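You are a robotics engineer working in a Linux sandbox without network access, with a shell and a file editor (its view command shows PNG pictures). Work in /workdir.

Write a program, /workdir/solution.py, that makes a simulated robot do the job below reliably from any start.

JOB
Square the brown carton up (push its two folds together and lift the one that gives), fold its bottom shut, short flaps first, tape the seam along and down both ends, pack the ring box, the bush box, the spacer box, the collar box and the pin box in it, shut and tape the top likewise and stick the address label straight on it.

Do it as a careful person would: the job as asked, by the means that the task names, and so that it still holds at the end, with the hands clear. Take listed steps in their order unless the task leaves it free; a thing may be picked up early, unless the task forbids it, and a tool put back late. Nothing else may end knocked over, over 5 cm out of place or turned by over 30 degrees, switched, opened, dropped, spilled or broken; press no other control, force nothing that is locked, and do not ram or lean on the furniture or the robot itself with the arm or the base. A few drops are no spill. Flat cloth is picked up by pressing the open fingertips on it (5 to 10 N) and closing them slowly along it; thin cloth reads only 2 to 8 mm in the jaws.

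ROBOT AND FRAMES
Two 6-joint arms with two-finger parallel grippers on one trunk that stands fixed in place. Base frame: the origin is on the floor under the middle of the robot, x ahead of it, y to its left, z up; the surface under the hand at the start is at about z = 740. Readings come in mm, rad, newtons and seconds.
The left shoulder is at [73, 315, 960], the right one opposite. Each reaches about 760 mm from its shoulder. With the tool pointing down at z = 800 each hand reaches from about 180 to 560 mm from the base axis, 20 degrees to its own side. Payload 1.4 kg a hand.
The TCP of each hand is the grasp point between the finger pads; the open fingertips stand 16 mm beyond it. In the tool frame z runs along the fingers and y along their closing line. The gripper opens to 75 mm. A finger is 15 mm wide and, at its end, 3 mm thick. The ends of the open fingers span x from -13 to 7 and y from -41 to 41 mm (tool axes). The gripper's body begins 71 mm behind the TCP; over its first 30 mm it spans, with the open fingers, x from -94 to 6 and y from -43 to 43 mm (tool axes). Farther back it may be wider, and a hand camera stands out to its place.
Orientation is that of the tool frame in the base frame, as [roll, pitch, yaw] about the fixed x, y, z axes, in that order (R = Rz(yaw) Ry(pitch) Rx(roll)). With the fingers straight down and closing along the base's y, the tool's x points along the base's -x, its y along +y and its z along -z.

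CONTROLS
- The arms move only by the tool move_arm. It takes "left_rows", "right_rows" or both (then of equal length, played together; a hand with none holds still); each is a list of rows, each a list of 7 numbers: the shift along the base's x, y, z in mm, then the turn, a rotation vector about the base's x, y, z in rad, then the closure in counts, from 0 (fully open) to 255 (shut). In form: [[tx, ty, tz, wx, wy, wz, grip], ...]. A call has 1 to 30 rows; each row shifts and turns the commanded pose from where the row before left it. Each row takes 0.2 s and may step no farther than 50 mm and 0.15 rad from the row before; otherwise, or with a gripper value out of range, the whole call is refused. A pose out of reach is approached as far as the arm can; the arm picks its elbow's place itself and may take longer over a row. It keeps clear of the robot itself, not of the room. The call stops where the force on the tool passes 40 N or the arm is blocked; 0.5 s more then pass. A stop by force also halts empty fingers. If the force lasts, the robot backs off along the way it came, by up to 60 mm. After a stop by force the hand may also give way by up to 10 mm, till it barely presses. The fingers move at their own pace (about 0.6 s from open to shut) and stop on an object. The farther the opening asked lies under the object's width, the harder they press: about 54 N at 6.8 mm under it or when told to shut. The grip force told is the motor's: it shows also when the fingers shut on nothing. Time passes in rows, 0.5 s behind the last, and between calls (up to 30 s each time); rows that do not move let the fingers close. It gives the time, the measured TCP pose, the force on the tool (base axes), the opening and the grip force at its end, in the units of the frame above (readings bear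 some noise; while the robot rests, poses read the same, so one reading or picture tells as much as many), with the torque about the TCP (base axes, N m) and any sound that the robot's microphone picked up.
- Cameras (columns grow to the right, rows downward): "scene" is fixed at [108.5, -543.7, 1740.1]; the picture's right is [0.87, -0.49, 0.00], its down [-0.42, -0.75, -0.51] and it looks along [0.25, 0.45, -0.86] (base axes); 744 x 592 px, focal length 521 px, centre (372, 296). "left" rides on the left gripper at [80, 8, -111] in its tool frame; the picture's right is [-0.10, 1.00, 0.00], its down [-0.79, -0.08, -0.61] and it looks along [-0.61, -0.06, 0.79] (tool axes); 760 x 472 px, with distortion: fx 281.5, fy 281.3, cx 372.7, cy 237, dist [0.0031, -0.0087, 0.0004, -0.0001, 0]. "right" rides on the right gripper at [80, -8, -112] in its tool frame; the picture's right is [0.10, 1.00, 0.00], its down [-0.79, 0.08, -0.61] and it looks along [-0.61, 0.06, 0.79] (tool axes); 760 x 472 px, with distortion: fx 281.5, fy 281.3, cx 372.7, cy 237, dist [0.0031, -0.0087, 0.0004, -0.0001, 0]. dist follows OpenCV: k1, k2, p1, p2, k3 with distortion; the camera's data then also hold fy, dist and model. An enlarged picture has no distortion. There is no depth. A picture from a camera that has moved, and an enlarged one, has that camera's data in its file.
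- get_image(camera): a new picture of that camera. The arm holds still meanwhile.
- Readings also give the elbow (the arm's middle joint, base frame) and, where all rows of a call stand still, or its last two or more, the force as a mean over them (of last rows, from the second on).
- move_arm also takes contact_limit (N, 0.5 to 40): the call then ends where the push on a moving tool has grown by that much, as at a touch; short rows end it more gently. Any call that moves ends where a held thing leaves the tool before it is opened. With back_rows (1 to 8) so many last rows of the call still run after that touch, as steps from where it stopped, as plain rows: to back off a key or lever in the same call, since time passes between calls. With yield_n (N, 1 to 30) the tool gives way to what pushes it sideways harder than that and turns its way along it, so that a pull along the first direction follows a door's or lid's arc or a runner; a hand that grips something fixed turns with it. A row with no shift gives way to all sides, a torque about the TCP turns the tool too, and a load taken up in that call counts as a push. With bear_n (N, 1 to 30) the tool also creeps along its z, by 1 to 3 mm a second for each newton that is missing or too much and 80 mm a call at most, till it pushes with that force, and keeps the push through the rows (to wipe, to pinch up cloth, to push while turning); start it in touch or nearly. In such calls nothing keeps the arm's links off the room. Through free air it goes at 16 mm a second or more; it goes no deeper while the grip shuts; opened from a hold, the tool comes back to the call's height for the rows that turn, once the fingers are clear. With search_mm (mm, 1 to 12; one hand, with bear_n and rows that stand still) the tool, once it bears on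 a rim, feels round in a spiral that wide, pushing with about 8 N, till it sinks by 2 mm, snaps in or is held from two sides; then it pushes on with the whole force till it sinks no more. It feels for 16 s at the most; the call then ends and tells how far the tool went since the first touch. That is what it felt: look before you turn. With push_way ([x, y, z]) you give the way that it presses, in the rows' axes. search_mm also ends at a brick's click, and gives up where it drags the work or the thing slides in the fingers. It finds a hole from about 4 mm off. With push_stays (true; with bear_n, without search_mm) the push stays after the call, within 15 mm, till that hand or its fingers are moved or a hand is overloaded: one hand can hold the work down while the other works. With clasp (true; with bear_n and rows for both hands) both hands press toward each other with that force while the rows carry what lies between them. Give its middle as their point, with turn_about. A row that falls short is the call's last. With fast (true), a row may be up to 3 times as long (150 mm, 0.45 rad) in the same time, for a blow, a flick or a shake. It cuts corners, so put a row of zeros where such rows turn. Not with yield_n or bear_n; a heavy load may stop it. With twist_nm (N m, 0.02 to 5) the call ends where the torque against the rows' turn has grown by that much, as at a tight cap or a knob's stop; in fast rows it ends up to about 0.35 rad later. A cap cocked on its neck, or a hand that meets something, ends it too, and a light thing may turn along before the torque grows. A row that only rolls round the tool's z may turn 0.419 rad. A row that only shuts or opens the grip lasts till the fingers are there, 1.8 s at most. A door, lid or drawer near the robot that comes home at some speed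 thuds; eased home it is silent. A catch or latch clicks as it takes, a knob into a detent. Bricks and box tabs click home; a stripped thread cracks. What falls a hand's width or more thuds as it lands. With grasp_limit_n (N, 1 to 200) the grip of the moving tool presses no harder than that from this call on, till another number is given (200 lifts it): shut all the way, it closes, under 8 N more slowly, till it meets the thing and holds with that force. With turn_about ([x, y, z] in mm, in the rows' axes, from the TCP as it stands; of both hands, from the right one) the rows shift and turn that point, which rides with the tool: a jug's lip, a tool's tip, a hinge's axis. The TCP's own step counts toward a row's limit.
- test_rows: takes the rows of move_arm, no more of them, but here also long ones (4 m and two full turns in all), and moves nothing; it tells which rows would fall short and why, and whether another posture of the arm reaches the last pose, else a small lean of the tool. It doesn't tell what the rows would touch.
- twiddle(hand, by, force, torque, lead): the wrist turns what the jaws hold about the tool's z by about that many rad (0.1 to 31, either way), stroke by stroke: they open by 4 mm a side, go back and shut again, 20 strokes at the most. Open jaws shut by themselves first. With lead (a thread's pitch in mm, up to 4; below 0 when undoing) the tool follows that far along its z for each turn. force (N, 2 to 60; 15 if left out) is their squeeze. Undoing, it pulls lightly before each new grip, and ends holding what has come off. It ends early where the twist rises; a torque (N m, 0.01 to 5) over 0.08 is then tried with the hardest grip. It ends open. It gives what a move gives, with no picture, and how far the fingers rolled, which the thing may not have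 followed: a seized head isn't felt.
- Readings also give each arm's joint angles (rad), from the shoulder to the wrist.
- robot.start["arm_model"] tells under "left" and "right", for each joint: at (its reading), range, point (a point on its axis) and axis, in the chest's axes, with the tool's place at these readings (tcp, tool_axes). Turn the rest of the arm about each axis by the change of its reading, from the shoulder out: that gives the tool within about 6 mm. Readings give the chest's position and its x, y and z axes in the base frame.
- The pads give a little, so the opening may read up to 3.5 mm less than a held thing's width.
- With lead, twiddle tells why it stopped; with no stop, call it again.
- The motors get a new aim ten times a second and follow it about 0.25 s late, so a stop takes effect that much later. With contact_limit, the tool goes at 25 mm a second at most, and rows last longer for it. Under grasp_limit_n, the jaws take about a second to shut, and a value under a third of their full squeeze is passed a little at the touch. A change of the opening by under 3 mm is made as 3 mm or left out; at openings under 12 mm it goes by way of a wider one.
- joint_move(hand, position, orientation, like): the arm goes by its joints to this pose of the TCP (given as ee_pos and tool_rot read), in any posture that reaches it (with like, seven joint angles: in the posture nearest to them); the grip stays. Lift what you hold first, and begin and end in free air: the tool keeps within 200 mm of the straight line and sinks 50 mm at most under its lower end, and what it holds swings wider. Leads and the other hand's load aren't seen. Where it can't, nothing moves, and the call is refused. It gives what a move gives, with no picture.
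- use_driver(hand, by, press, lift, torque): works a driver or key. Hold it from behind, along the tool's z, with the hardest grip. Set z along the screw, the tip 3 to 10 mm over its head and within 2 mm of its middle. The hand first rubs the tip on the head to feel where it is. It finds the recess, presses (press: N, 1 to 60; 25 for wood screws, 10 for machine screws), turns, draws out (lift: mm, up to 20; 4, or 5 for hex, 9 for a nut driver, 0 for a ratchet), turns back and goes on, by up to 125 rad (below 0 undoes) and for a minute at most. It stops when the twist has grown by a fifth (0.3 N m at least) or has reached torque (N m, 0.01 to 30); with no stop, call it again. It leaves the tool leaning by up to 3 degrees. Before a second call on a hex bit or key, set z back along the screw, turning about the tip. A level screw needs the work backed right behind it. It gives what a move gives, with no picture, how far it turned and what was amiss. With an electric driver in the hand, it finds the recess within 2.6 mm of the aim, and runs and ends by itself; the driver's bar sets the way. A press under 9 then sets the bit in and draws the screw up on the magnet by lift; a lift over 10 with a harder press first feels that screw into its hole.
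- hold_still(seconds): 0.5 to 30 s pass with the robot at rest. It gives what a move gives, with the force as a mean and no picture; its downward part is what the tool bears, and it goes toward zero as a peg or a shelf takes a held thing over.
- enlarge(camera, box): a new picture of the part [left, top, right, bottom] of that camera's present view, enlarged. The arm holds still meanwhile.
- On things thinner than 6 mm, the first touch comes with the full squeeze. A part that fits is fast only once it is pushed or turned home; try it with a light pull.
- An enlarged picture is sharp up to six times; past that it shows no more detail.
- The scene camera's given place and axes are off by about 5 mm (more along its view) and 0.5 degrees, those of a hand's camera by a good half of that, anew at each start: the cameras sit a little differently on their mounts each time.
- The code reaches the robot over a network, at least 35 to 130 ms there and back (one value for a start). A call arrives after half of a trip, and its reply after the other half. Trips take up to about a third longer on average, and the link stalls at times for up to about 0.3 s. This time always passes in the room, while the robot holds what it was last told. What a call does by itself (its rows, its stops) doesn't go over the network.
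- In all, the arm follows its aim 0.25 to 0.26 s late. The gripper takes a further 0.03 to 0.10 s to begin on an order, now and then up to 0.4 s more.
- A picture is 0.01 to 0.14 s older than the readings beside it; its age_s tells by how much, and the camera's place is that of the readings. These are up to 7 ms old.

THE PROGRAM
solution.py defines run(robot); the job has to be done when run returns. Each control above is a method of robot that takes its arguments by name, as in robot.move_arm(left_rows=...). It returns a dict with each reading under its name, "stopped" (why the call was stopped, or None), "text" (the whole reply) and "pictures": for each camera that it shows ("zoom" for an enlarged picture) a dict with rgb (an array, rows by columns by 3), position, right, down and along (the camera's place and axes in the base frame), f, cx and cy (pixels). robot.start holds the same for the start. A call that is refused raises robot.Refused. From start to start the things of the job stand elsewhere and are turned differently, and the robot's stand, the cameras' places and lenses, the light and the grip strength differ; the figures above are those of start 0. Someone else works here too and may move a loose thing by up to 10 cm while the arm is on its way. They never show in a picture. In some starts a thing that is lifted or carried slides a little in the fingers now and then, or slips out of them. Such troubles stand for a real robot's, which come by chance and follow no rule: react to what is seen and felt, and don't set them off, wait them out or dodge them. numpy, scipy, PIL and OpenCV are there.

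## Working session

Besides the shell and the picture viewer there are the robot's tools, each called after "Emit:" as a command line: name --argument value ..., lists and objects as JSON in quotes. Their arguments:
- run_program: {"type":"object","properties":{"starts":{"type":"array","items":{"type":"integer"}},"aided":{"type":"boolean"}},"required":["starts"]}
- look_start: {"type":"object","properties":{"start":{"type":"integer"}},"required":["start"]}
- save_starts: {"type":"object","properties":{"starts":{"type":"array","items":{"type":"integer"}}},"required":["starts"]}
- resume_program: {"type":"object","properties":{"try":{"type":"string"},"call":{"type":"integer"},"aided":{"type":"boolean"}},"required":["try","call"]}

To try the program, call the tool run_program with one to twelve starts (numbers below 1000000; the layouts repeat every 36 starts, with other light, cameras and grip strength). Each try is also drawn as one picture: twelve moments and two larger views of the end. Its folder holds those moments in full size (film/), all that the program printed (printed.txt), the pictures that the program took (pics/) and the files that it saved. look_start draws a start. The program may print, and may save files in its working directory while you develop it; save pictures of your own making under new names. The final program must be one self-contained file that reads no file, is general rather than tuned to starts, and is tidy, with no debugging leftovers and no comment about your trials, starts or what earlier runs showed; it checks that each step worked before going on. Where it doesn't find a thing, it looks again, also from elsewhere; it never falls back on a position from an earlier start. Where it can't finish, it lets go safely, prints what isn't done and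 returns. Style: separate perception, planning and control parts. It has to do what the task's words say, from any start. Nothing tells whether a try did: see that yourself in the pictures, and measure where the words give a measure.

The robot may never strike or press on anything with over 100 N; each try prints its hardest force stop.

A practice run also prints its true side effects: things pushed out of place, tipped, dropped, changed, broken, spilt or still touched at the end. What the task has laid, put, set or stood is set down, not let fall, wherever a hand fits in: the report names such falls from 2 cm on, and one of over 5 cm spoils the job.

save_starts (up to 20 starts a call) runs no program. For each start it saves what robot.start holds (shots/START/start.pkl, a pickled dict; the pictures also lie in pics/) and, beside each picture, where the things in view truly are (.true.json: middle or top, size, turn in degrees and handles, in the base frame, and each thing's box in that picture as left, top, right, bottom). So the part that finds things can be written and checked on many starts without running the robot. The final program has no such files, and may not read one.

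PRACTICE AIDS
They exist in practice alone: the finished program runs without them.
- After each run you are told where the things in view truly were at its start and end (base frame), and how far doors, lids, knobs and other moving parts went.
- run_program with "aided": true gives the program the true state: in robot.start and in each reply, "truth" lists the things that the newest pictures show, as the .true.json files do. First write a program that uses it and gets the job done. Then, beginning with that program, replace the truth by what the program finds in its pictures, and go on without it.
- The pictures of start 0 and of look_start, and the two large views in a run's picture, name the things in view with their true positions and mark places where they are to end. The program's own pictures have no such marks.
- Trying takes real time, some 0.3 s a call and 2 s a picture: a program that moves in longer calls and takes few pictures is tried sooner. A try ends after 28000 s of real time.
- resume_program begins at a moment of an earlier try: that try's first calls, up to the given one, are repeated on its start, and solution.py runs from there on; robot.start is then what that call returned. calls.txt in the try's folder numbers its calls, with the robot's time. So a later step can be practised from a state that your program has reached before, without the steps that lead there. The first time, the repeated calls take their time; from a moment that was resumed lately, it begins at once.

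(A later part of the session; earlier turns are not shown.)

```bash
cd /workdir && cat src/60_skills.py
```

```text
# =============================================================================
# Control: the hands' skills
# =============================================================================

class Skill:
    def __init__(self, mover):
        self.mover, self.rig, self.world = mover, mover.rig, mover.world


class Porter(Skill):
    """Picks up and sets down the boxes and the tape gun."""

    def hover(self, grasp, pose):
        self.rig.jaws(**{grasp.hand: grasp.gap})
        self.mover.travel(**{grasp.hand: (pose @ grasp.hold).backed(HOVER)})

    def holds(self, grasp):
        return abs(self.rig[grasp.hand].opening - grasp.width + 1.5) < 5

    def pick(self, grasp, pose, solids, weight, middle):
        """Lift the thing at pose, which is made of the solids and has its weight at middle."""
        hand, tool, arm = grasp.hand, pose @ grasp.hold, self.rig[grasp.hand]
        self.mover.travel(**{hand: tool.backed(HOVER)})
        self.mover.move(80, **{hand: tool.backed(26)})
        self.rig.settle(hand)
        self.mover.move(50, **{hand: tool})
        self.rig.settle(hand, within=2.5, tries=1)
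        self.rig.jaws(3, **{hand: 0})
        if not self.holds(grasp):
            self.rig.jaws(2, **{hand: grasp.gap})
            self.mover.move(80, **{hand: tool.backed(HOVER)})
            raise Trouble('the grasp missed')
        held = pose @ grasp.held
        arm.carried, arm.load = seen_from(held, solids), (weight, held.local(middle))
        self.mover.move(80, **{hand: [tool.shifted(0, 0, 20), held.shifted(0, 0, 30).backed(30)]})

    def lower(self, hand, tool):
        """Ease what the hand holds onto its support."""
        self.rig.settle(hand)
        self.mover.move(45, **{hand: tool.shifted(0, 0, -1)})
        self.rig[hand].load = None
        self.mover.move(**{hand: tool})

    def release(self, hand, gap):
        self.rig[hand].carried, self.rig[hand].load = [], None
        self.rig.jaws(2, **{hand: gap})

    def put(self, grasp, pose):
        """Set the thing down on the table at pose."""
        hand, tool = grasp.hand, pose @ grasp.held
        self.mover.travel(**{hand: tool.shifted(0, 0, 50)})
        self.mover.move(80, **{hand: tool.shifted(0, 0, 14)})
        self.lower(hand, tool)
        self.release(hand, grasp.width + 12)
        self.mover.move(90, **{hand: tool.backed(HOVER)})

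    def pack(self, grasp, way, nudges):
        """Take the box along its way into the carton, nudged aside if it catches, and leave it there; the hand ends above."""
        hand, arm, line = grasp.hand, self.rig[grasp.hand], [frame @ grasp.held for frame in way]
        load = arm.load
        self.mover.travel(**{hand: line[0]})
        self.mover.move(**{hand: line[1:3]})
        self.rig.settle(hand)
        for nudge in nudges:
            over, down = (pose.shifted(nudge) for pose in line[4:])
            self.mover.move(80, **{hand: [line[3], over]})
            self.lower(hand, down)
            if not self.holds(grasp):
                break
            if arm.pose.p[2] < down.p[2] + 12:
                self.release(hand, grasp.width + 7)
                return self.mover.move(80, **{hand: [over, line[3], line[2]]})
            arm.load = load
            self.mover.move(80, **{hand: over})
        self.mover.move(80, **{hand: [over] + line[3::-1]})
        raise Trouble('the box does not go into its place')


class Squarer(Skill):
    """Opens the flat carton: the left fingertips stop one fold while the right ones lift the other."""

    STOP, PLAY, OVERBENT = LENGTH / 2 + 1, 14.0, 138.0

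    def __init__(self, mover):
        super().__init__(mover)
        self.flat, self.gap = flat_frame(self.world.carton), 16.0

    def hover(self):
        self.rig.jaws(left=0, right=0)
        self.mover.travel(**{hand: drag_pose(hand, self.flat, 50) for hand in SIDE})

    def drag(self, path):
        push = {hand: pressing(-5 * UP) for hand in SIDE}
        self.hover()
        self.mover.move(50, **{hand: drag_pose(hand, self.flat, 14) for hand in SIDE})
        self.mover.move(40, push=push, rest=1, **{hand: drag_pose(hand, self.flat, 9) for hand in SIDE})
        routes = {hand: [drag_pose(hand, frame, 9) for frame in path] for hand in SIDE}
        self.mover.move(80, push={hand: pressing(2.2 * unit(route[-1].p - route[-3].p) - 5 * UP) for hand, route in routes.items()}, **routes)
        self.flat, self.world.carton = path[-1], raised(path[-1], FLAT)
        self.mover.move(60, **{hand: drag_pose(hand, self.flat, 50) for hand in SIDE})

    def straddle(self, angle, y=0.0, z=-1.0):
        return straddle_pose(self.flat, angle, self.gap, y, z)

    def squeeze(self, angles, force, lift, speed=40, rest=0, stop=STOP, y=0.0):
        """Push the folds together while the right one goes through the angles."""
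        push = {'left': pressing(self.flat.R @ vec(0, -force, -2.5 - max(lift, 0))), 'right': pressing(self.flat.R @ vec(0, force, lift))}
        self.mover.move(speed, push=push, rest=rest, left=stop_pose(self.flat, stop), right=[self.straddle(angle, y) for angle in angles])

    def take_hold(self, angle):
        """Set the left fingertips down short of their fold, and push the carton up to them by the other fold."""
        self.gap, off = (16.0, -7) if angle < 30 else (30.0, -3)
        stop = self.STOP + self.PLAY
        self.rig.jaws(left=0, right=self.gap)
        self.mover.travel(left=stop_pose(self.flat, stop, 30), right=self.straddle(angle, off, 5).backed(30))
        self.mover.move(50, left=stop_pose(self.flat, stop, 4), right=self.straddle(angle, off, 6))
        self.rig.settle(*SIDE)
        self.squeeze([angle], 0, -2, 30, 1, stop, off)
        self.squeeze([angle], 0, -1.5, 35, 0, stop, self.PLAY + (14 if angle < 30 else 0))
        felt = self.flat.local(self.rig['left'].pose.at(0, 3, 16))[1]
        self.flat = self.flat.shifted(self.flat.R[:, 1] * (felt - self.STOP))

    def crack(self, angle):
        """Push the folds together and lift the one that gives."""
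        self.squeeze([angle], 8, -2, 30, 2)
        self.squeeze([max(angle, 9)], 12, 1)
        for force in (17, 23):
            self.squeeze([max(angle, 10)], force, force / 12, rest=2)
        self.squeeze([max(angle, 12)], 7, 0.6, rest=1)
        self.squeeze(np.linspace(max(angle, 20), 40, 3), 5.5, 0, 60)

    def overbend(self, angle, seconds):
        """Fold the carton past square and hold it there, so that it springs back to square."""
        self.gap = 26.0
        self.rig['right'].grip = closure(self.gap)
        if angle < 85:
            self.squeeze(np.linspace(angle + 5, 90, 7), 5, -1, 70)
        self.squeeze(np.linspace(95, 108, 3), 4.5, -3, 50)
        angles = np.linspace(110, self.OVERBENT, 8)
        self.mover.move(40, push={'right': pressing(self.flat.R @ vec(0, 2, -7))}, right=[self.straddle(angle) for angle in angles],
                        left=[stop_pose(self.flat, 98 + 78 * math.tan(rad(angle - 90)), 3) for angle in angles])
        self.rig.call('hold_still', seconds=max(0.5, seconds))
        self.mover.move(60, left=stop_pose(self.flat, 210, 30), right=[self.straddle(angle, -2, 2) for angle in np.linspace(130, 100, 5)])
        self.mover.move(60, right=[self.straddle(90, -10, 20), self.straddle(85, -40, 45)])

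    def open(self, angle, seconds):
        self.take_hold(angle)
        if angle < 30:
            self.crack(angle)
        self.world.carton = raised(self.flat, 90)
        self.overbend(max(angle, 40), seconds)


class Folder(Skill):
    """Bends the upper flaps with shut fingertips."""

    def __init__(self, mover):
        super().__init__(mover)
        self.rim, self.angles = self.world.carton.rim, self.world.carton.upper

    def flap_push(self, hand, kind, force, first):
        """A push square to a flap that grows to force as the flap turns from its first angle."""
        way, hinge = {short_pose: (vec(0, 1, 0), vec(0, LENGTH / 2, 0)), spread_pose: (vec(0, -1, 0), vec(0, LENGTH / 2, 0)),
                      long_pose: (vec(1, 0, 0), vec(WIDTH / 2, 0, 0))}[kind]
        way, hinge = SIDE[hand] * way, SIDE[hand] * hinge
        turns, shares = ((0, 18, 90), (0, 0.5, 1)) if kind is long_pose else ((0, 60), (0, 1))

        def push(pose):
            tip = self.rim.local(pose.at(TIP)) - hinge
            angle = wrap(deg(math.atan2(-tip @ way, tip[2])) - 50) + 50
            return wrench(pose, -force * np.interp(angle - first, turns, shares) * self.rim.R @ (cos(angle) * way + sin(angle) * UP), TIP)

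        return push

    def turn(self, kind, force, spans, rest=0, first=0.0, **options):
        """Take the hands' flaps of one kind through their spans of angles."""
        self.mover.move(70, push={hand: self.flap_push(hand, kind, force, first) for hand in spans}, rest=rest,
                        **{hand: [kind(hand, self.rim, angle, **options.get(hand, {})) for angle in np.linspace(*span, 10)]
                           for hand, span in spans.items()})

    def bent(self, **angles):
        self.world.carton = self.world.carton.bent(**angles)

    def reach_shorts(self, hands):
        self.rig.jaws(**dict.fromkeys(hands, 0))
        self.mover.travel(**{hand: short_entry(hand, self.rim, self.angles[hand]) for hand in hands})
        self.mover.move(60, **{hand: short_pose(hand, self.rim, self.angles[hand], 7) for hand in hands})
        self.rig.settle(*hands)

    def crease_shorts(self, hands):
        """Fold short flaps far into the empty carton, so that they stay down."""
        self.reach_shorts(hands)
        self.turn(short_pose, 5, {hand: (self.angles[hand], 175) for hand in hands})
        self.bent(**dict.fromkeys(hands, 100))
        self.mover.move(80, **{hand: short_exit(hand, self.rim) for hand in hands})

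    def shut_long(self, hand):
        """Press the hand's long flap shut and keep it so."""
        start = min(40, self.angles[LONG_FLAP[hand]])
        self.mover.travel(**{hand: long_pose(hand, self.rim, start, 20)})
        self.rig.settle(hand)
        self.turn(long_pose, 8, {hand: (start, 95)}, rest=2, first=start - 2)
        self.bent(**{LONG_FLAP[hand]: 90})

    def crease_longs(self):
        """Press the long flaps shut in turn, so that they stay half shut. One hand backs the carton while the other pushes."""
        self.rig.jaws(left=0, right=0)
        for hand, other in OTHER.items():
            flap = LONG_FLAP[hand]
            if self.angles[flap] < HALF_SHUT:
                self.mover.travel(**{hand: long_pose(hand, self.rim, self.angles[flap], 20), other: backing_pose(other, self.rim, 26)})
                self.rig.settle(other)
                self.mover.move(40, **{other: backing_pose(other, self.rim, 3)})
                self.shut_long(hand)
                self.bent(**{flap: 48})
                self.mover.move(80, **{hand: long_exit(hand, self.rim), other: backing_pose(other, self.rim, 26)})

    def spread(self, hands):
        """Bend short flaps outward, out of the way of the packing."""
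        starts = {hand: -self.angles[hand] for hand in hands}
        self.rig.jaws(**dict.fromkeys(hands, 0))
        self.mover.travel(**{hand: spread_pose(hand, self.rim, angle, 35, 115) for hand, angle in starts.items()})
        self.mover.move(60, **{hand: spread_pose(hand, self.rim, angle, 30, 72) for hand, angle in starts.items()})
        self.rig.settle(*hands)
        self.turn(spread_pose, 3.5, {hand: (angle, 130) for hand, angle in starts.items()})
        self.bent(**dict.fromkeys(hands, -66))
        self.mover.move(80, **{hand: [spread_pose(hand, self.rim, angle) for angle in np.linspace(130, 50, 6)]
                               + [spread_pose(hand, self.rim, 45, 10, 100)] for hand in hands})

    def shut_over_goods(self):
        """Fold the right short flap to stay, and hold the left one down until a long flap lies over it."""
        spans = {hand: (self.angles[hand], 97) for hand in SIDE}
        self.reach_shorts(SIDE)
        self.turn(short_pose, 3, spans, first=min(self.angles[hand] for hand in SIDE) - 5, left={'aside': 32})
        self.turn(short_pose, 5, {'right': (97, 175)})
        self.bent(left=97, right=100)
        self.mover.move(80, right=short_exit('right', self.rim))
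        self.shut_long('right')
        held = self.rig['left'].aim
        self.mover.move(80, left=[held.shifted(self.rim.R @ vec(0, y, z)) for y, z in ((15, 14), (110, 45))])
        self.shut_long('left')
        self.bent(near=48, far=48)
        self.mover.move(80, **{hand: long_exit(hand, self.rim) for hand in SIDE})


Prop = namedtuple('Prop', 'pose down back')     # the left hand's pose, its press from above and its share of the roller's push


class Taper(Skill):
    """Runs the tape gun up the right end, along the seam and down the left end, while the left hand holds the carton."""

    def __init__(self, eyes, prop_force):
        super().__init__(eyes.mover)
        self.eyes, self.seam, self.grasp, self.prop_force = eyes, self.world.carton.seam, TAPE_GRASP, prop_force
        self.prop, self.rips = None, 0

    @property
    def roller(self):
        return self.seam.local((self.rig['right'].pose @ self.grasp.inverse()).at(ROLLER))

    def hand(self, u, z, lean):
        return gun_over(self.seam, u, z, lean) @ self.grasp

    def roll(self, *places, push=(0, 0), speed=35, rest=0):
        """Move the roller through places (u, z, lean), pushing along u and z."""
        routes = {'right': [self.hand(*place) for place in places]}
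        pushes = {'right': pressing(self.seam.R @ vec(push[0], 0, push[1]), self.grasp.local(ROLLER))}
        if self.prop:
            routes['left'], pushes['left'] = self.prop.pose, pressing(self.seam.R @ vec(-self.prop.back * push[0], 0, -self.prop.down))
        self.mover.move(speed, push=pushes, rest=rest, **routes)
        *cut, running = self.rig.heard.split('snap')
        self.rips = running.count('rip') + (0 if cut else self.rips)

    def anchor(self, axis, expected):
        """Shift the seam's frame to where the roller feels the carton."""
        self.seam = self.seam.shifted(self.seam.R[:, axis] * (self.roller[axis] - expected))

    def press_on(self, place, way, force=ROLLER_PUSH):
        """Press the roller on by degrees, so that it finds the carton gently."""
        for share in (0.35, 0.65, 1.0):
            self.roll(place, push=share * force * vec(*way), rest=1)
            if way[0] and share < 1:
                self.anchor(0, place[0])

    def let_go(self, *line):
        self.prop = None
        self.mover.move(70, left=line)

    def give_up(self, *line):
        """Take the gun off, then the left hand along the line."""
        self.roll((-200, 35, START_LEAN), speed=60)
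        self.let_go(*line)
        raise Trouble('the tape does not take')

    def first_end(self):
        carton = self.world.carton
        clasp, _ = best_clasp('left', carton, [carton.pose], self.world.solids('carton'))
        away, close, on = (carton.pose @ off_wall('left', clasp, distance) for distance in (28, 7, 0))
        self.rig.jaws(left=CLASP_GAP)
        self.mover.travel(right=self.hand(*ROLLER_WAY[0]), left=away)
        self.grasp = self.eyes.gun_hold()
        self.mover.move(70, right=self.hand(-155, -TAB, START_LEAN), left=close)
        self.rig.settle(*SIDE)
        self.prop = Prop(on, 0, 0.9)
        for force in ROLLER_PUSH * vec(1.1, 1.5):
            self.press_on((-WALL, -TAB, START_LEAN), (1, 0), force)
            self.roll((-WALL, -8, START_LEAN), push=(force, 0))
            self.anchor(0, -WALL)
            self.roll((-WALL - 3, -8, START_LEAN))
            if self.rips:
                return self.let_go(away)
            self.roll((-WALL - 12, -12, START_LEAN), (-WALL - 12, -TAB, START_LEAN), speed=60)
        self.give_up(away)

    def hold_flaps(self):
        self.rig.jaws(left=72)
        self.mover.travel(left=roof_pose(self.seam, 10, 95))
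        self.mover.move(80, left=roof_pose(self.seam, 0, 68))
        self.rig.settle('left')
        for z, force, gap in ((27, 5, 72), (6, 9, 60), (1, 12, 36)):
            self.rig['left'].grip = closure(gap)
            self.mover.move(50, push={'left': pressing(-force * UP)}, rest=1, left=roof_pose(self.seam, 0, z))
        self.prop = Prop(self.rig['left'].aim, 12, 0)
        self.world.carton = self.world.carton.bent(**SHUT_FLAPS)

    def along_seam(self):
        rips = self.rips
        self.roll((-WALL, 18, START_LEAN), (-98, 20, START_LEAN), speed=50)
        self.press_on((-100, 12, -12), (0, -1))
        self.roll((-40, 12, -10), push=(0.5, -ROLLER_PUSH))
        if self.rips <= rips:
            self.give_up(roof_pose(self.seam, 0, 40), roof_pose(self.seam, 10, 95))
        self.let_go(roof_pose(self.seam, 6, 12), roof_pose(self.seam, 40, 45))
        self.rig['left'].grip = closure(10)
        self.mover.stand_aside('left')
        self.roll((0, 12, 0), (60, 12, 15), (113, 12, 30), push=(0.5, -ROLLER_PUSH), speed=45)
        self.anchor(2, 12)

    def second_end(self):
        self.roll((115, 18, 30), (142, 17, 50), (146, -14, END_LEAN), speed=45)
        self.rig.settle('right')
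        pose, _ = best_prop(self.seam, self.prop_force)
        self.mover.travel(left=pose.shifted(0, 0, 25))
        allowed = (force for force in self.prop_force * vec(1, 0.75, 0.5)
                   if self.rig.allows(left=[strained('left', pose.shifted(0, 0, -12), -force * UP, TIP)] * 4,
                                      right=second_end_postures(self.seam)))
        self.prop = Prop(pose, next(allowed, 3), 0.3)
        self.roll((138, -14, END_LEAN), rest=1)
        self.press_on((WALL, -14, END_LEAN), (-1, 0))
        self.roll((WALL, -TAB, END_LEAN), push=(-ROLLER_PUSH, 0))
        self.roll((WALL + 6, -TAB, END_LEAN))
        self.let_go(pose.shifted(0, 0, 30))
        self.mover.stand_aside('left')
        self.roll(*ROLLER_WAY[-2:], speed=80)

    def tape(self):
        """The world keeps the long flaps as half shut until the tape has been seen to hold them."""
        loose = self.world.carton
        try:
            self.first_end()
            self.hold_flaps()
            self.along_seam()
            self.second_end()
        finally:
            self.world.carton = loose


class Labeller(Skill):
    """Takes the label with the left hand and presses it on with the right one."""

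    def __init__(self, mover):
        super().__init__(mover)
        self.pinch = best_pinch(self.world.label, self.world.solids('feeder'))
        self.target = label_frame(self.world.carton)

    def left(self, x, z, pitch=28):
        return pinch_pose(self.target, x, z, self.pinch._replace(pitch=pitch))

    def peel(self):
        line = peeling_line(self.world.label, self.pinch)
        self.rig.jaws(left=26)
        self.mover.travel(left=line[0])
        self.rig.settle('left')
        self.mover.move(40, left=line[1])
        self.rig.settle('left')
        self.rig.jaws(3, left=0)
        self.mover.move(50, left=line[2:])
        level = pinch_pose(ORIGIN, PINCH_AT, 0, self.pinch._replace(pitch=0))
        self.rig['left'].carried = seen_from(level, [block(ORIGIN, (-57, -38, -25), (50, 38, 5))])

    def bring(self):
        self.rig.jaws(right=0)
        self.mover.travel(left=self.left(PINCH_AT, 85, 20), right=dab_pose(self.target, 120, 70))
        self.rig.settle('left')

    def dab(self, x, force=6):
        self.mover.move(50, right=dab_pose(self.target, x, 14))
        self.rig.settle('right')
        self.mover.move(30, push={'right': pressing(-force * UP)}, rest=2, right=dab_pose(self.target, x, 0))

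    def lift_dab(self, x, z=14):
        self.mover.move(40, right=dab_pose(self.target, x, z))

    def press_down(self):
        self.rig.jaws(right=0)
        self.mover.travel(right=dab_pose(self.target, 40, 50))
        for x in (40, 0, -40):
            self.dab(x)
            self.lift_dab(x, 20)
        self.lift_dab(-40, 50)

    def stick(self):
        self.mover.move(40, left=self.left(PINCH_AT, 45, 20))
        self.rig.settle('left', within=1.0)
        self.mover.move(30, left=[self.left(PINCH_AT, 15, 20), self.left(PINCH_AT, 8)])
        self.rig.settle('left')
        self.lift_dab(55, 40)
        self.dab(42, 5)
        self.lift_dab(42)
        self.dab(5)
        self.rig['left'].carried = []
        self.rig.jaws(2, left=9)
        self.mover.move(30, left=[self.left(-57, 10), self.left(-72, 12), self.left(-100, 20)])
        self.mover.move(left=self.left(-130, 75))
        self.lift_dab(5)
        self.lift_dab(-38, 25)
        self.dab(-38)
        self.lift_dab(-38, 50)
```

```bash
cd /workdir && cat src/50_moves.py src/55_eyes.py src/28_world.py
```

```text
# =============================================================================
# Control: moves that know the room
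# =============================================================================

ASIDE = vec(-45, 10, 95, 45, 88, 50)        # a posture out of the other hand's way


def pressing(force, tool_point=TIP):
    return lambda pose: wrench(pose, force, tool_point)


class Mover:
    """Moves the arms among the things on the table."""

    def __init__(self, rig, world):
        self.rig, self.world = rig, world

    def around(self, hand, *left_out):
        """What a hand has to keep clear of."""
        return self.world.solids(*left_out) + body_solids(self.rig[OTHER[hand]].body)

    def travel(self, **goals):
        """Take free hands to their goals by ways that touch nothing."""
        rig = self.rig
        for hand in goals:
            if not rig[hand].homed:
                rig.home(hand)
        postures = {hand: solve_arm(hand, goal)[0] for hand, goal in goals.items()}
        if len(goals) == 2:
            ways = {hand: plan_way(rig[hand].body, q, self.world.solids()) for hand, q in postures.items()}
            if all(ways.values()) and self.keep_apart(ways):
                return self.check(rig.swing(**ways))
        for hand in sorted(goals, key=lambda hand: -room_at(hand, postures[hand], body_points(rig[hand].body), self.around(hand))):
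            way = self.way(hand, postures[hand])
            if not way and len(goals) == 1 and not rig[OTHER[hand]].torque.any():
                self.check(rig.swing(**{OTHER[hand]: self.way(OTHER[hand], ASIDE) or [rig[OTHER[hand]].body.q]}))
                way = self.way(hand, postures[hand])
            if not way:
                raise Trouble('no free way for the %s hand' % hand)
            self.check(rig.swing(**{hand: way}))

    def way(self, hand, posture):
        body, solids = self.rig[hand].body, self.around(hand)
        return plan_way(body, posture, solids) or plan_way(body, posture, solids, 10.0)

    def keep_apart(self, ways):
        """Whether the arms stay apart if they go their ways at once."""
        lines = {}
        for hand, way in ways.items():
            body = self.rig[hand].body
            lines[hand] = [body._replace(q=q) for a, b in zip([body.q] + way, way) for q in joint_line(a, b)]
        on_tool = body_points(lines['left'][0])
        for share in np.linspace(0, 0.999, 14):
            left, right = (lines[hand][int(share * len(lines[hand]))] for hand in SIDE)
            if clearance(arm_points('left', left.q, on_tool), body_solids(right)) < 35:
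                return False
        return True

    def move(self, *arguments, **routes):
        self.check(self.rig.move(*arguments, **routes))

    def check(self, went_through):
        if not went_through:
            raise Stopped(self.rig.stopped)

    def stand_aside(self, *hands):
        self.travel(**{hand: tool_pose(hand, ASIDE) for hand in hands})

    def back_off(self, hand):
        """Take a hand away from whatever it is close to."""
        arm, solids = self.rig[hand], self.around(hand)
        on_tool = body_points(arm.body)

        def room(pose):
            q, spare = solve_arm(hand, pose)
            return min(room_at(hand, q, on_tool, solids), 25) + 3 * min(spare - 2, 0)

        if room(arm.aim) < 20:
            ways = [unit(way) for way in product((-1, 0, 1), (-1, 0, 1), (0, 1)) if any(way)] + [-arm.aim.R[:, 2]]
            way = max(ways, key=lambda way: sum(room(arm.aim.shifted(far * way)) for far in (8, 16, 30, 50)) - 3 * way @ arm.aim.R[:, 2])
            self.rig.move(50, **{hand: arm.aim.shifted(50 * way)})

    def recover(self):
        """Get both hands into free air and in step with the robot's command."""
        for hand in SIDE:
            self.back_off(hand)
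        for hand in SIDE:
            if not self.rig[hand].homed:
                self.rig.home(hand)

    def carry(self, path):
        """Clasp the carton's end walls between the hands and take it along the path."""
        rig, carton = self.rig, self.world.carton
        clasps = {}
        for hand in SIDE:
            clasps[hand], room = best_clasp(hand, carton, path, self.world.solids('carton'))
            if room < -12:
                raise Trouble('the %s hand cannot clasp the carton' % hand)

        def both(*frames, off=0.0):
            return {hand: [frame @ off_wall(hand, clasp, off) for frame in frames] for hand, clasp in clasps.items()}

        def squeezing(hand):
            inward = clasps[hand].R.T @ vec(0, -SIDE[hand] * SQUEEZE, 0)
            return lambda pose: wrench(pose, pose.R @ inward + 0.6 * UP, TIP)

        push = {hand: squeezing(hand) for hand in SIDE}
        rig.jaws(left=CLASP_GAP, right=CLASP_GAP)
        self.travel(**{hand: poses[0] for hand, poses in both(path[0], off=28).items()})
        self.move(60, **both(path[0], off=7))
        rig.settle(*SIDE)
        self.move(30, push=push, rest=2, **both(path[0]))
        self.move(85, 25, push=push, **both(*path[1:-1]))
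        self.move(35, 20, push=push, **both(path[-1]))
        self.world.carton = carton.at(path[-1])
        self.move(30, rest=1, **both(path[-1], off=3))
        self.move(80, **both(path[-1], off=28))


# =============================================================================
# Control: looking at things
# =============================================================================

SURVEY = ((35, 7, 84, 76, 86, -18), (30, -14, 129, 9, 114, -64), (21, -10, 103, 49, 81, -11), (10, 5, 135, -35, 75, 100),
          (-7, 18, 82, 74, 122, 98), (2, 11, 72, 75, 91, 2), (2, -2, 100, 80, 90, -2), (4, 23, 70, 78, 58, -77),
          (-8, 33, 59, 71, 83, -58), (-20, 2, 130, -15, 55, -100), (-45, 20, 68, 74, 75, -97), (-46, 6, 100, 70, 45, -64),
          (-29, 11, 76, 73, 85, -14), (-38, 3, 96, 78, 90, -20), (-39, -16, 125, 27, 43, 41))     # postures over the table
SEARCH_SPOTS = [vec(x, y, TABLE + 20) for x in (330, 540) for y in (-480, -250, 0, 250, 480)]


class Eyes:
    """Points the hands' cameras at things and keeps the world up to date."""

    def __init__(self, mover):
        self.mover, self.rig, self.world = mover, mover.rig, mover.world
        self.lenses, self.usual = {}, {}        # each hand's camera, and the table's tint in its pictures
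        self.sure = False                       # whether the carton is as the world has it

    def survey(self):
        """Look over the whole table, learn the arms' faults from the pictures and find everything."""
        rig, world, views = self.rig, self.world, []
        for left, right in zip(SURVEY, SURVEY[::-1]):
            self.mover.travel(left=tool_pose('left', vec(*left)), right=tool_pose('right', vec(*right)))
            views += rig.look(*SIDE)
        faults, sights = calibrate(views)
        for hand in SIDE:
            rig[hand].correct(faults[hand])
            own = [view for view in views if view.hand == hand]
            self.lenses[hand], self.usual[hand] = Lens(own[0].mount, own[0].f), table_tint(own)
        for i, view in enumerate(views):
            other = views[i ^ 1]
            view.arms = arm_solids(other.hand, other.read + faults[other.hand][:6], other.gap)
            balance(view, self.usual[view.hand])
        world.carton = self.search('flat carton', find_flat, views)
        world.label = self.search('label', find_label, views)
        world.gun = self.search('tape gun', find_gun, views)
        feeder = feeder_solids(world.label)
        boxes = {name: find_box(views, name, hiders=feeder) for name in BOXES}
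        world.boxes = {name: box for name, box in boxes.items() if box}
        known = [solid for solids in world.things().values() for solid in solids]
        world.table = find_table(views, known)
        world.clutter = [find_relief(views, sights, world.table, known)]
        for name in BOXES.keys() - world.boxes.keys():
            world.boxes[name] = self.search(name, lambda views: find_box(views, name, hiders=world.solids()))

    def look(self, *hands):
        views = self.rig.look(*hands)
        for view in views:
            view.arms = body_solids(self.rig[OTHER[view.hand]].body)
            balance(view, self.usual[view.hand])
        return views

    def watch(self, points, facing, distance, hands, earlier=()):
        """Views of the points from places other than those of the earlier views."""
        rig, goals, shunned = self.rig, {}, [view.pose.p for view in earlier]
        bodies = {hand: rig[hand].body for hand in SIDE}
        for hand in hands:
            solids = self.world.solids() + (body_solids(bodies[OTHER[hand]]) if OTHER[hand] in goals or len(hands) == 1 else [])
            goals[hand] = lookout(bodies[hand], self.lenses[hand], points, facing, solids, distance, shunned)
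            bodies[hand] = bodies[hand]._replace(q=solve_arm(hand, goals[hand])[0])
            shunned.append((goals[hand] @ self.lenses[hand].mount).p)
        self.mover.travel(**goals)
        return self.look(*hands)

    def free_hands(self):
        return [hand for hand in SIDE if not self.rig[hand].carried]

    def watch_spot(self, spot, reach=70.0, earlier=()):
        """A view from above of the place round a spot."""
        hands = sorted(self.free_hands(), key=lambda hand: -SIDE[hand] * spot[1])[:1]
        return self.watch(spot + patch((-reach, -reach), (reach, reach), reach / 2), UP, 210 + reach, hands, earlier)

    def search(self, name, find, views=(), near=None):
        """What find makes of the views, or else of more views from all over the table."""
        thing, views = views and find(views), []
        for spot in sorted(SEARCH_SPOTS, key=lambda spot: -spot[1] if near is None else norm(spot - near)):
            if thing:
                break
            views += self.watch_spot(spot, 110)
            thing = find(views[-3:])
        if not thing:
            raise Trouble('the %s is not to be seen' % name)
        return thing

    def locate(self, name, find, spot, reach, views=()):
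        """What find(views, region) makes of the place where a thing was last seen, or else of the whole table."""
        region = region_around(spot, 130)
        thing, views = views and find(views, region), []
        while not thing and len(views) < 3:
            views += self.watch_spot(spot, reach, views)
            thing = find(views, region)
        return thing or self.search(name, lambda views: find(views, BENCH), views, spot)

    def locate_box(self, name, views=()):
        world = self.world
        before, hiders = world.boxes[name].pose, world.solids(name)
        box = self.locate(name, lambda views, region: find_box(views, name, region, hiders), before.p, 70, views)
        world.boxes[name] = box._replace(pose=flat_pose(*box.pose.p[:2], before.yaw + wrap(box.pose.yaw - before.yaw, 180), box.pose.p[2]))

    def locate_gun(self):
        self.world.gun = self.locate('tape gun', find_gun, self.world.gun.at(90, 10, 0), 100)

    def gun_hold(self):
        """Where the right hand now holds the gun."""
        hold = find_hold(*self.look('right'), self.rig['right'].pose, TAPE_GRASP)
        if not hold:
            raise Trouble('the tape gun has shifted in the fingers')
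        return hold

    def locate_label(self):
        self.world.label = self.locate('label', find_label, self.world.label.p, 70)

    def label_left_behind(self):
        """Whether the left hand, just off the feeder, still sees the label on it."""
        return colour_at(self.look('left'), self.world.label.at(patch((-20, -30), (50, 30))), 'white').mean() > 0.5

    def stuck_label(self):
        """The label's frame on the carton, or None."""
        views = self.locate_carton()
        carton = self.world.carton
        return find_stuck_label(views, carton) or find_stuck_label(self.watch_spot(carton.seam.p, 90, views), carton)

    def locate_carton(self, *guesses, **loose):
        """Find the opened carton near one of the guesses. Gives the views that showed it."""
        world, views = self.world, []
        guesses = guesses or [world.carton]
        points = np.vstack([panel.corners[:4] for name, panel in world.carton.panels().items() for _ in range(1 + 2 * ('upper' in name))])
        middle = world.carton.pose.p
        facing = (points - middle) / np.linalg.norm(points - middle, axis=1, keepdims=True) + 0.7 * UP
        for attempt in range(3):
            views += self.watch(points + 0.06 * (points - middle), facing, 410, self.free_hands(), views)
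            carton, fit = find_carton(views, guesses, loose, world.solids('carton'))
            if fit > 0.78 - 0.08 * attempt:
                world.carton, self.sure = carton, True
                self.check_boxes(views)
                return views
            if not attempt:
                guesses = [guess.moved(guess.place + shift) for guess in guesses[::1 + len(guesses) // 4]
                           for shift in product((0, -50, 50), (0, -50, 50), (0, -20, 20))]
        raise Trouble('the carton is not as expected')

    def locate_lying(self):
        """Find the carton as it lies, anywhere from flat to past square."""
        flat = flat_frame(self.world.carton)
        self.locate_carton(*[raised(flat, angle) for angle in np.arange(FLAT, 120, 8)], shear=10)

    def locate_flaps(self):
        carton = self.world.carton
        others = [carton.bent(near=angle, far=angle) for angle in (50, 90) if carton.upper['near'] > HALF_SHUT]
        return self.locate_carton(carton, *others, shear=3, **dict.fromkeys(FLAP_TURN, 16))

    def tints_at(self, points, facing, hand, views):
        """The tints of points on a face; where the views do not show it, the hand looks at it."""
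        more = []
        while face_tints(views + more, points, facing) is None:
            if len(more) == 3:
                raise Trouble('the carton cannot be seen well')
            more += self.watch(points.reshape(-1, 3), facing, 280, [hand], more)
        return face_tints(views + more, points, facing)

    def taped(self):
        """Whether tape holds the flaps shut all along the seam and goes on down both ends."""
        views = self.locate_flaps()
        return (min(self.world.carton.upper[name] for name in SIDES) > 62
                and all(tape_share(self.tints_at(*place, views)) > 0.8 for place in tape_places(self.world.carton)))

    def make_sure(self):
        """Find the carton anew if there has been trouble since it was last seen."""
        if not self.sure:
            self.locate_flaps()

    def check_boxes(self, views):
        """Find anew each box that the views do not show where it was."""
        for name, box in list(self.world.boxes.items()):
            if colour_at(views, box.pose.at(box_ends(box.half)), BOXES[name][0], self.world.solids(name), 1.0).mean() < 0.35:
                self.locate_box(name)


class World:
    """What is known of the things on the table. A thing in a hand or in the carton is not listed."""

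    def __init__(self):
        self.clutter = [block(ORIGIN, (170, -900, 700), (1000, 900, 880)), block(ORIGIN, (630, -700, 700), (1000, 700, 1030))]
        self.table = self.label = self.gun = self.carton = None
        self.boxes = {}

    def things(self):
        things = {name: [box] for name, box in self.boxes.items()}
        for name, thing, shape in (('feeder', self.label, feeder_solids), ('gun', self.gun, gun_solids),
                                   ('carton', self.carton, Carton.solids)):
            if thing:
                things[name] = shape(thing)
        return things

    def remove(self, name):
        if name == 'gun':
            self.gun = None
        else:
            del self.boxes[name]

    def solids(self, *left_out):
        return STAND + self.clutter + [solid for name, solids in self.things().items() if name not in left_out for solid in solids]

    def fixtures(self):
        """What is never to be moved."""
        return self.solids('gun', 'carton', *BOXES)
```

```bash
cd /workdir && cat src/40_ctrl.py src/20_views.py
```

```text
# =============================================================================
# Control: soft arms with friction
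# =============================================================================

JOINT_READINGS = [0, 1, 3, 4, 5, 6]
JOINT_DRAG = vec(0.33, 0.27, 0.35, 0.50, 0.72, 0.75)      # degrees that friction holds a joint back ...
DRAG_BY_LOAD = vec(0.09, 0.095, 0.09, 0.33, 0.33, 0.33)   # ... and more for each N m that it bears
JOINT_SAG = vec(0.05, -0.08, -0.28, 0.1, 0, 0)
JOINT_FLEX = vec(0.05, 0.055, 0.03, 0.21, 0.3, 0.3)       # degrees for each N m that the readings do not show
BACKLASH = vec(0.18, 0.05, 0.05, 0.04, 0.11, 0.06)
LINK_WEIGHTS = ((11.8, (0, 0, 132)), (9.8, (130, 0, 50)), (4.4, (70, 0, 40)), (3.9, (30, 0, 0)), (7.4, (-40, 0, -80)))
ROW_TIME, ROW_SHIFT, ROW_TURN, CALL_ROWS = 0.2, 48.0, 8.3, 30
OPEN, SHUT, FULL_GAP = 0, 255, 75.0


def closure(gap):
    return int(round(np.clip(SHUT * (1 - gap / FULL_GAP), OPEN, SHUT)))


def row_between(start, end):
    return np.r_[end.p - start.p, to_rotvec(end.R @ start.R.T)]


def weight_torques(hand, q):
    """What the arm's own weight asks of the shoulder, elbow and wrist."""
    links = arm_links(hand, q)
    way = links[0].R[:, 0] * cos(q[1]) + links[0].R[:, 2] * sin(q[1])
    torques = np.zeros(6)
    for j in range(3):
        torques[j + 1] = -sum(weight * (link.at(middle) - links[j].p) @ way
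                              for link, (weight, middle) in list(zip(links, LINK_WEIGHTS))[j:]) / 1000
    return torques


class Arm:
    """One arm's state: where it is wanted, what was sent and what it reads."""

    def __init__(self, hand, reply):
        self.hand = hand
        self.fault = np.zeros(12)       # true less read: joint angles, the camera's place and its turn
        self.lead = np.zeros(6)         # added to the command to overcome friction
        self.torque = np.zeros(6)       # what the joints are asked to exert on the world
        self.load = None                # weight and its middle (tool frame) of what is carried
        self.carried = []               # its shape (tool frame)
        self.grip = OPEN
        self.take(reply)
        self.forget_command()

    def take(self, reply):
        self.read = np.degrees(np.array(reply[self.hand + '_joint angles'])[JOINT_READINGS])
        self.opening = float(reply[self.hand + '_finger_gap'])
        self.force = np.array(reply[self.hand + '_force'], float)

    def forget_command(self):
        """Take the arm's present place as its command, as after a stop."""
        self.lead, self.torque = np.zeros(6), np.zeros(6)
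        self.aim = self.pose
        self.sent, self.homed = tool_pose(self.hand, self.read), False

    def correct(self, fault):
        """Take on newly learnt faults; the arm stays where it is."""
        self.aim = tool_pose(self.hand, solve_arm(self.hand, self.aim)[0] + fault[:6] - self.fault[:6])
        self.fault = fault

    def bend(self, q):
        return -JOINT_FLEX * (weight_torques(self.hand, q) + self.torque) - BACKLASH * np.clip(self.lead / 0.3, -1, 1)

    @property
    def q(self):
        return self.read + self.fault[:6] + self.bend(self.read)

    @property
    def pose(self):
        return tool_pose(self.hand, self.q)

    @property
    def body(self):
        return Body(self.hand, solve_arm(self.hand, self.aim)[0], self.opening, self.carried)

    @property
    def miss(self):
        """Joint angles still missing to the aim."""
        return solve_arm(self.hand, self.aim)[0] - self.q

    def drag(self, q):
        return JOINT_DRAG + DRAG_BY_LOAD * np.abs(weight_torques(self.hand, q) + self.torque)

    def command(self, q):
        q = q - self.fault[:6] - self.bend(q) + JOINT_SAG + self.lead + np.degrees(self.torque / JOINT_STIFFNESS)
        return tool_pose(self.hand, np.clip(q, LIMITS[:, 0] + 0.3, LIMITS[:, 1] - 0.3))

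    def commands(self, path, push):
        """Poses to send so that the tool truly follows path while exerting push(pose)."""
        before = solve_arm(self.hand, self.aim)[0]
        before -= np.clip(self.miss, -0.6, 0.6)
        torque, out = self.torque, []
        for i, pose in enumerate(path):
            q = solve_arm(self.hand, pose)[0]
            asked = push(pose) if push else np.zeros(6)
            if self.load:
                asked = asked + wrench(pose, self.load[0] * UP, self.load[1])
            share = min(1.0, (i + 1) / min(3, len(path)))
            self.torque = torque + share * (joint_torques(self.hand, q, asked) - torque)
            drag = 0.95 * self.drag(q)
            self.lead = np.clip(self.lead + 5 * (q - before), -drag, drag)
            out.append(self.command(q))
            before = q
        self.aim = path[-1]
        return out

    def nudges(self):
        """Poses to send that ease each joint up to its aim."""
        q, miss = solve_arm(self.hand, self.aim)[0], self.miss
        drag, way = self.drag(q), np.sign(miss)
        short = way * self.lead > 0.7 * drag
        lead = np.where(short, self.lead + 0.9 * miss, 0.85 * drag * way)
        lead = np.clip(np.where(np.abs(miss) > 0.15, lead, self.lead), -3.5, 3.5)
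        start, out = self.lead, []
        for share in (0.55, 0.8, 0.93, 1.0):
            self.lead = start + share * (lead - start)
            out.append(self.command(q))
        return out


def timed(routes, speed, turn_speed):
    """Sample the hands' routes (equally many waypoints each) once a row, easing in and out."""
    count = len(next(iter(routes.values())))
    spans = []
    for i in range(count - 1):
        gaps = [route[i].gap(route[i + 1]) for route in routes.values()]
        spans.append(max(1e-6, max(max(d / speed, a / turn_speed) for d, a in gaps)))
    marks = np.r_[0, np.cumsum(spans)]
    rows = int(math.ceil(marks[-1] / ROW_TIME + 1.2))
    weights = np.ones(rows)
    weights[0], weights[-1] = 0.6, 0.3
    if rows > 3:
        weights[-2] = 0.7
    places = np.interp(np.cumsum(weights) / weights.sum() * marks[-1], marks, np.arange(count))
    paths = {}
    for hand, route in routes.items():
        index = np.minimum(places.astype(int), count - 2)
        paths[hand] = [route[i].toward(route[i + 1], s - i) for i, s in zip(index, places)]
    return paths


class Rig:
    """Both arms and the cameras."""

    def __init__(self, robot):
        self.robot = robot
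        self.arms = {hand: Arm(hand, robot.start) for hand in SIDE}
        self.stopped, self.heard = None, ''

    def __getitem__(self, hand):
        return self.arms[hand]

    def call(self, name, **arguments):
        reply = getattr(self.robot, name)(**arguments)
        if 'left_joint angles' in reply:
            for arm in self.arms.values():
                arm.take(reply)
        text = reply.get('text') or ''
        self.heard += ''.join(line for line in text.split('\n') if line.startswith('heard'))
        self.stopped = reply.get('stopped') or ('out of reach' if 'out of reach' in text else None)
        return reply

    def send(self, commands, **options):
        """Play the commanded poses; too long steps are split. False if the robot stopped early."""
        rows, self.heard = {hand: [] for hand in commands}, ''
        for step in zip(*commands.values()):
            gaps = [self[hand].sent.gap(pose) for hand, pose in zip(commands, step)]
            parts = max(1, int(math.ceil(max(max(d / ROW_SHIFT, a / ROW_TURN) for d, a in gaps))))
            for hand, pose in zip(commands, step):
                arm = self[hand]
                rows[hand] += [(row_between(arm.sent, pose) / parts).tolist() + [arm.grip]] * parts
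                arm.sent = pose
        total = len(next(iter(rows.values())))
        for first in range(0, total, CALL_ROWS):
            self.call('move_arm', **{hand + '_rows': part[first:first + CALL_ROWS] for hand, part in rows.items()},
                      **options)
            if self.stopped:
                for arm in self.arms.values():
                    arm.forget_command()
                return False
        return True

    def allows(self, **postures):
        """Whether the robot would let itself be sent through these postures, hands in step."""
        rows = {}
        for hand, way in postures.items():
            arm = self[hand]
            poses = [arm.sent] + [tool_pose(hand, q - arm.fault[:6]) for q in way]
            rows[hand + '_rows'] = [row_between(a, b).tolist() + [arm.grip] for a, b in zip(poses, poses[1:])]
        return 'every row is in reach' in self.call('test_rows', **rows)['text']

    def move(self, speed=150.0, turn=32.0, push=None, rest=0, **routes):
        """Move along straight lines through the given waypoints, hands in step."""
        routes = {hand: [route] if isinstance(route, Pose) else list(route) for hand, route in routes.items()}
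        longest = max(len(route) for route in routes.values())
        routes = {hand: [self[hand].aim] + route + route[-1:] * (longest - len(route))
                  for hand, route in routes.items()}
        paths = timed(routes, speed, turn)
        return self.send({hand: self[hand].commands(path + path[-1:] * rest, (push or {}).get(hand))
                          for hand, path in paths.items()})

    def swing(self, speed=210.0, turn=42.0, **ways):
        """Move through the given postures along straight lines in joint space."""
        routes = {}
        for hand, way in ways.items():
            way = np.array([self[hand].body.q] + list(way))
            marks = np.cumsum([0] + [joint_span(a, b) + 1e-6 for a, b in zip(way, way[1:])])
            places = np.linspace(0, marks[-1], 41)[1:]
            postures = np.column_stack([np.interp(places, marks, angles) for angles in way.T])
            routes[hand] = [tool_pose(hand, q) for q in postures]
        return self.move(speed, turn, **routes)

    def settle(self, *hands, within=1.5, tries=2):
        """Nudge free hands until they read where they are wanted."""
        for _ in range(tries):
            gaps = {hand: self[hand].aim.gap(self[hand].pose) for hand in hands}
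            commands = {hand: self[hand].nudges() for hand, (distance, angle) in gaps.items()
                        if distance > within or angle > within / 2}
            if not commands or not self.send(commands):
                break

    def jaws(self, rows=1, limit=None, **gaps):
        """Set the openings (mm) while the arms stand still."""
        for hand, gap in gaps.items():
            self[hand].grip = closure(gap)
        options = {} if limit is None else {'grasp_limit_n': limit}
        return self.send({hand: [self[hand].sent] * rows for hand in gaps}, **options)

    def look(self, *hands):
        """The views of the hands' cameras once the arms have come to rest."""
        self.send({hand: [self[hand].sent] for hand in hands})
        views = []
        for hand in hands:
            arm = self[hand]
            picture = self.call('get_image', camera=hand)['pictures'][hand]
            view = View(hand, picture, arm.read, arm.bend(arm.read), arm.opening)
            view.pose = camera_pose(view, arm.fault)
            views.append(view)
        return views

    def home(self, hand):
        """Make a small move by the joints, after which the robot's command is known exactly."""
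        arm = self[hand]
        q = np.clip(arm.read - vec(0, 0, 0, 2, 0, 0), LIMITS[:, 0] + 5, LIMITS[:, 1] - 5)
        sent = tool_pose(hand, q)
        try:
            self.call('joint_move', hand=hand, position=[float(v) for v in sent.p],
                      orientation=[float(v) for v in Rotation.from_matrix(sent.R).as_euler('xyz')],
                      like=[float(v) for v in np.radians(np.insert(q, 2, 0.0))])
        except self.robot.Refused:
            return
        arm.forget_command()
        if not self.stopped:
            arm.sent, arm.homed = sent, True


# =============================================================================
# Perception: pictures, and where the hand cameras truly are
# =============================================================================

GRIPPER_OUTLINE = np.array([[130, 472], [130, 322], [620, 322], [620, 472]])      # its body, in pixels


class View:
    """An undistorted picture of a hand's camera."""

    def __init__(self, hand, picture, read, bend, gap):
        self.hand, self.gap = hand, gap
        self.read, self.bend = read, bend       # joint readings, and the joints' known give
        self.f, self.centre = picture['f'], vec(picture['cx'], picture['cy']) - 0.5
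        lens = np.array([[self.f, 0, self.centre[0]], [0, picture.get('fy', self.f), self.centre[1]], [0, 0, 1]])
        pinhole = np.array([[self.f, 0, self.centre[0]], [0, self.f, self.centre[1]], [0, 0, 1]])
        rgb = np.asarray(picture['rgb'], np.uint8)
        maps = cv2.initUndistortRectifyMap(lens, vec(*picture.get('dist', [0] * 5)), None, pinhole,
                                           rgb.shape[1::-1], cv2.CV_32FC1)
        self.rgb = cv2.remap(rgb, *maps, cv2.INTER_CUBIC, borderMode=cv2.BORDER_REPLICATE)
        self.pose = Pose(vec(*picture['position']), axes(picture['along'], picture['right']))
        self.mount = tool_pose(hand, read).inverse() @ self.pose
        self.usable = np.zeros(rgb.shape[:2], np.uint8)
        self.usable[3:-3, 3:-3] = 1
        cv2.fillPoly(self.usable, [GRIPPER_OUTLINE], 0)
        for finger in finger_points(gap):
            outline = cv2.convexHull(np.int32(self.project(tool_pose(hand, read).at(finger))))
            cv2.fillPoly(self.usable, [outline], 0)
            cv2.polylines(self.usable, [outline], True, 0, 16)
        self.tints = self.shades = None
        self.arms = []      # the other arm, which may stand in the way

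    def project(self, points):
        """Pixels of the points; those behind the camera fall far outside."""
        local = self.pose.local(points)
        depth = local[..., 2:]
        return np.where(depth > 5, self.centre + self.f * local[..., :2] / np.maximum(depth, 5), -1e4)

    def rays(self, pixels):
        flat = (np.asarray(pixels, float) - self.centre) / self.f
        return np.concatenate([flat, np.ones_like(flat[..., :1])], axis=-1) @ self.pose.R.T

    def on_level(self, pixels, z):
        rays = self.rays(pixels)
        return self.pose.p + rays * (z - self.pose.p[2]) / np.minimum(rays[..., 2:], -1e-6)

    def shows(self, pixels):
        return sample(self.usable, pixels, cv2.INTER_NEAREST) > 0


def sample(image, pixels, how=cv2.INTER_LINEAR):
    """The image's values at pixels given in an array of any shape; 0 outside."""
    flat = np.asarray(pixels, np.float32).reshape(-1, 2)
    padded = np.zeros((-(-max(len(flat), 1) // 1024) * 1024, 2), np.float32)
    padded[:len(flat)] = flat
    values = cv2.remap(image, padded.reshape(-1, 1024, 2), None, how)
    return values.reshape((-1,) + image.shape[2:])[:len(flat)].reshape(np.shape(pixels)[:-1] + image.shape[2:])


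def features(view):
    """Places (on the plane at unit depth) and descriptors of the view's features."""
    grey = cv2.cvtColor(view.rgb, cv2.COLOR_RGB2GRAY)
    grey = cv2.convertScaleAbs(grey, alpha=230.0 / max(np.percentile(grey, 99), 60))
    points, codes = cv2.SIFT_create(2000, contrastThreshold=0.014).detectAndCompute(grey, view.usable)
    if not points:
        return np.zeros((0, 2)), np.zeros((0, 128), np.float32)
    places = (np.array([point.pt for point in points]) - 0.25 - view.centre) / view.f
    return places, np.sqrt(codes / (codes.sum(axis=1, keepdims=True) + 1e-6))


def matches(first, second):
    """Index pairs of the features that two views have in common."""
    if min(len(first[0]), len(second[0])) < 12:
        return []
    likeness = first[1] @ second[1].T
    rows, best = np.arange(len(likeness)), likeness.argmax(axis=1)
    top, mutual = likeness[rows, best].copy(), likeness.argmax(axis=0)[best] == rows
    likeness[rows, best] = 0
    kept = rows[mutual & (1 - top < 0.55 * (1 - likeness.max(axis=1)))]
    if len(kept) < 10:
        return []
    _, fitting = cv2.findEssentialMat(first[0][kept], second[0][best[kept]], np.eye(3), cv2.RANSAC, 0.999, 0.004)
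    kept = [] if fitting is None or fitting.sum() < 10 else kept[fitting.ravel() > 0]
    return [(i, best[i]) for i in kept]


def track_features(views):
    """For each sighting of a feature that three or more views show: its view, its feature and its place."""
    found = [features(view) for view in views]
    firsts = np.cumsum([0] + [len(places) for places, _ in found])
    links = np.array([(firsts[a] + i, firsts[b] + j) for a, b in combinations(range(len(views)), 2)
                      for i, j in matches(found[a], found[b])]).reshape(-1, 2)
    graph = sparse.coo_matrix((np.ones(len(links)), links.T), shape=(firsts[-1],) * 2)
    feature = sparse.csgraph.connected_components(graph, directed=False)[1]
    view = np.repeat(np.arange(len(views)), np.diff(firsts))
    _, pair, repeats = np.unique(feature * len(views) + view, return_inverse=True, return_counts=True)
    kept = repeats[pair] == 1
    kept &= np.bincount(feature, kept)[feature] >= 3
    places = np.vstack([places for places, _ in found])
    return view[kept], np.unique(feature[kept], return_inverse=True)[1], places[kept]


class Bundle:
    """Features seen from several views, as a measure of how well the views' poses fit together."""

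    def __init__(self, views):
        self.views = views
        self.view, self.feature, places = track_features(views)
        rays = np.column_stack([places, np.ones(len(places))])
        self.rays = rays / np.linalg.norm(rays, axis=1, keepdims=True)
        self.trust, self.depth = np.ones(len(rays)), np.full(len(rays), 500.0)
        self.points = self.errors = None

    def summed(self, index, values):
        total = np.zeros((index.max() + 1,) + values.shape[1:])
        np.add.at(total, index, values)
        return total

    def equations(self, tolerance):
        """Normal equations for a shift and turn of each view, with the features' points eliminated."""
        count, focal = len(self.views), self.views[0].f
        eyes = np.array([view.pose.p for view in self.views])[self.view]
        ways = np.einsum('nij,nj->ni', np.array([view.pose.R for view in self.views])[self.view], self.rays)
        across = np.eye(3) - ways[:, :, None] * ways[:, None, :]
        for _ in range(3):
            weight = across * (self.trust * (focal / self.depth / tolerance) ** 2)[:, None, None]
            spread = np.linalg.inv(self.summed(self.feature, weight) + 1e-9 * np.eye(3))
            self.points = (spread @ self.summed(self.feature, weight @ eyes[..., None]))[..., 0]
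            sight = self.points[self.feature] - eyes
            ahead = (sight * ways).sum(axis=1)
            self.depth = np.maximum(ahead, 100)
            self.errors = np.linalg.norm(sight - ways * ahead[:, None], axis=1) * focal / self.depth
            self.trust = np.where(ahead > 100, 1, 1e-3) / (1 + (self.errors / tolerance) ** 2) + 1e-6
        motion = np.concatenate([np.broadcast_to(-np.eye(3), across.shape), np.cross(np.eye(3), sight[:, None])], axis=2)
        weighted = motion.transpose(0, 2, 1) @ weight
        coupling = np.zeros((count, len(spread), 6, 3))
        coupling[self.view, self.feature] = weighted
        left, right = (part.transpose(0, 2, 1, 3).reshape(6 * count, -1) for part in (coupling @ spread, coupling))
        normal, slope = -left @ right.T, np.zeros(6 * count)
        for i in range(count):
            own, rows = self.view == i, slice(6 * i, 6 * i + 6)
            normal[rows, rows] += (weighted[own] @ motion[own]).sum(axis=0)
            slope[rows] = (weighted[own] @ sight[own][..., None]).sum(axis=0)[:, 0]
        return normal, slope

    def sights(self):
        """The lines of sight (eye, point) to the features that three or more views agree on."""
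        good = self.errors < 1.0
        good &= np.bincount(self.feature, good)[self.feature] >= 3
        return np.array([view.pose.p for view in self.views])[self.view[good]], self.points[self.feature[good]]


FAULT_SIZES = vec(1.2, 0.6, 0.7, 2, 2, 2.2, 2.2, 2.2, 2.2, 0.2, 0.2, 0.2)     # joints, camera's shift and turn
PLAY_SIZES = vec(0.05, 0.05, 0.05, 0.07, 0.07, 0.07)


def camera_pose(view, fault, play=0.0):
    """Where a view was taken from, given the faults of its arm's joints and of its camera's mount."""
    mount = Pose(view.mount.p + fault[6:9], from_rotvec(np.radians(fault[9:])) @ view.mount.R)
    return tool_pose(view.hand, view.read + view.bend + fault[:6] + play) @ mount


def calibrate(views):
    """Each hand's faults such that the views agree, and their lines of sight. The views are put right."""
    bundle, hands = Bundle(views), list(SIDE)
    sizes = np.concatenate([FAULT_SIZES] * 2 + [PLAY_SIZES] * len(views))
    values = np.zeros(len(sizes))
    for tolerance in (20, 10, 5, 3, 2, 1, 1, 0.7, 0.7, 0.7, 0.7):
        effect = np.zeros((6 * len(views), len(values)))
        for i, view in enumerate(views):
            own, play = 12 * hands.index(view.hand) + np.arange(12), 24 + 6 * i + np.arange(6)
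            view.pose = camera_pose(view, values[own], values[play])
            moved = [camera_pose(view, values[own] + step, values[play]) for step in 1e-3 * np.eye(12)]
            rates = 1e3 * np.array([np.r_[pose.p - view.pose.p, to_rotvec(pose.R @ view.pose.R.T)] for pose in moved]).T
            effect[6 * i:6 * i + 6, own], effect[6 * i:6 * i + 6, play] = rates, rates[:, :6]
        normal, slope = bundle.equations(tolerance)
        values -= np.linalg.solve(effect.T @ normal @ effect + np.diag(sizes ** -2), effect.T @ slope + values / sizes ** 2)
    if len(bundle.sights()[0]) < 400:
        raise Trouble('the pictures do not fit together')
    return {hand: values[12 * i:12 * i + 12] for i, hand in enumerate(hands)}, bundle.sights()
```

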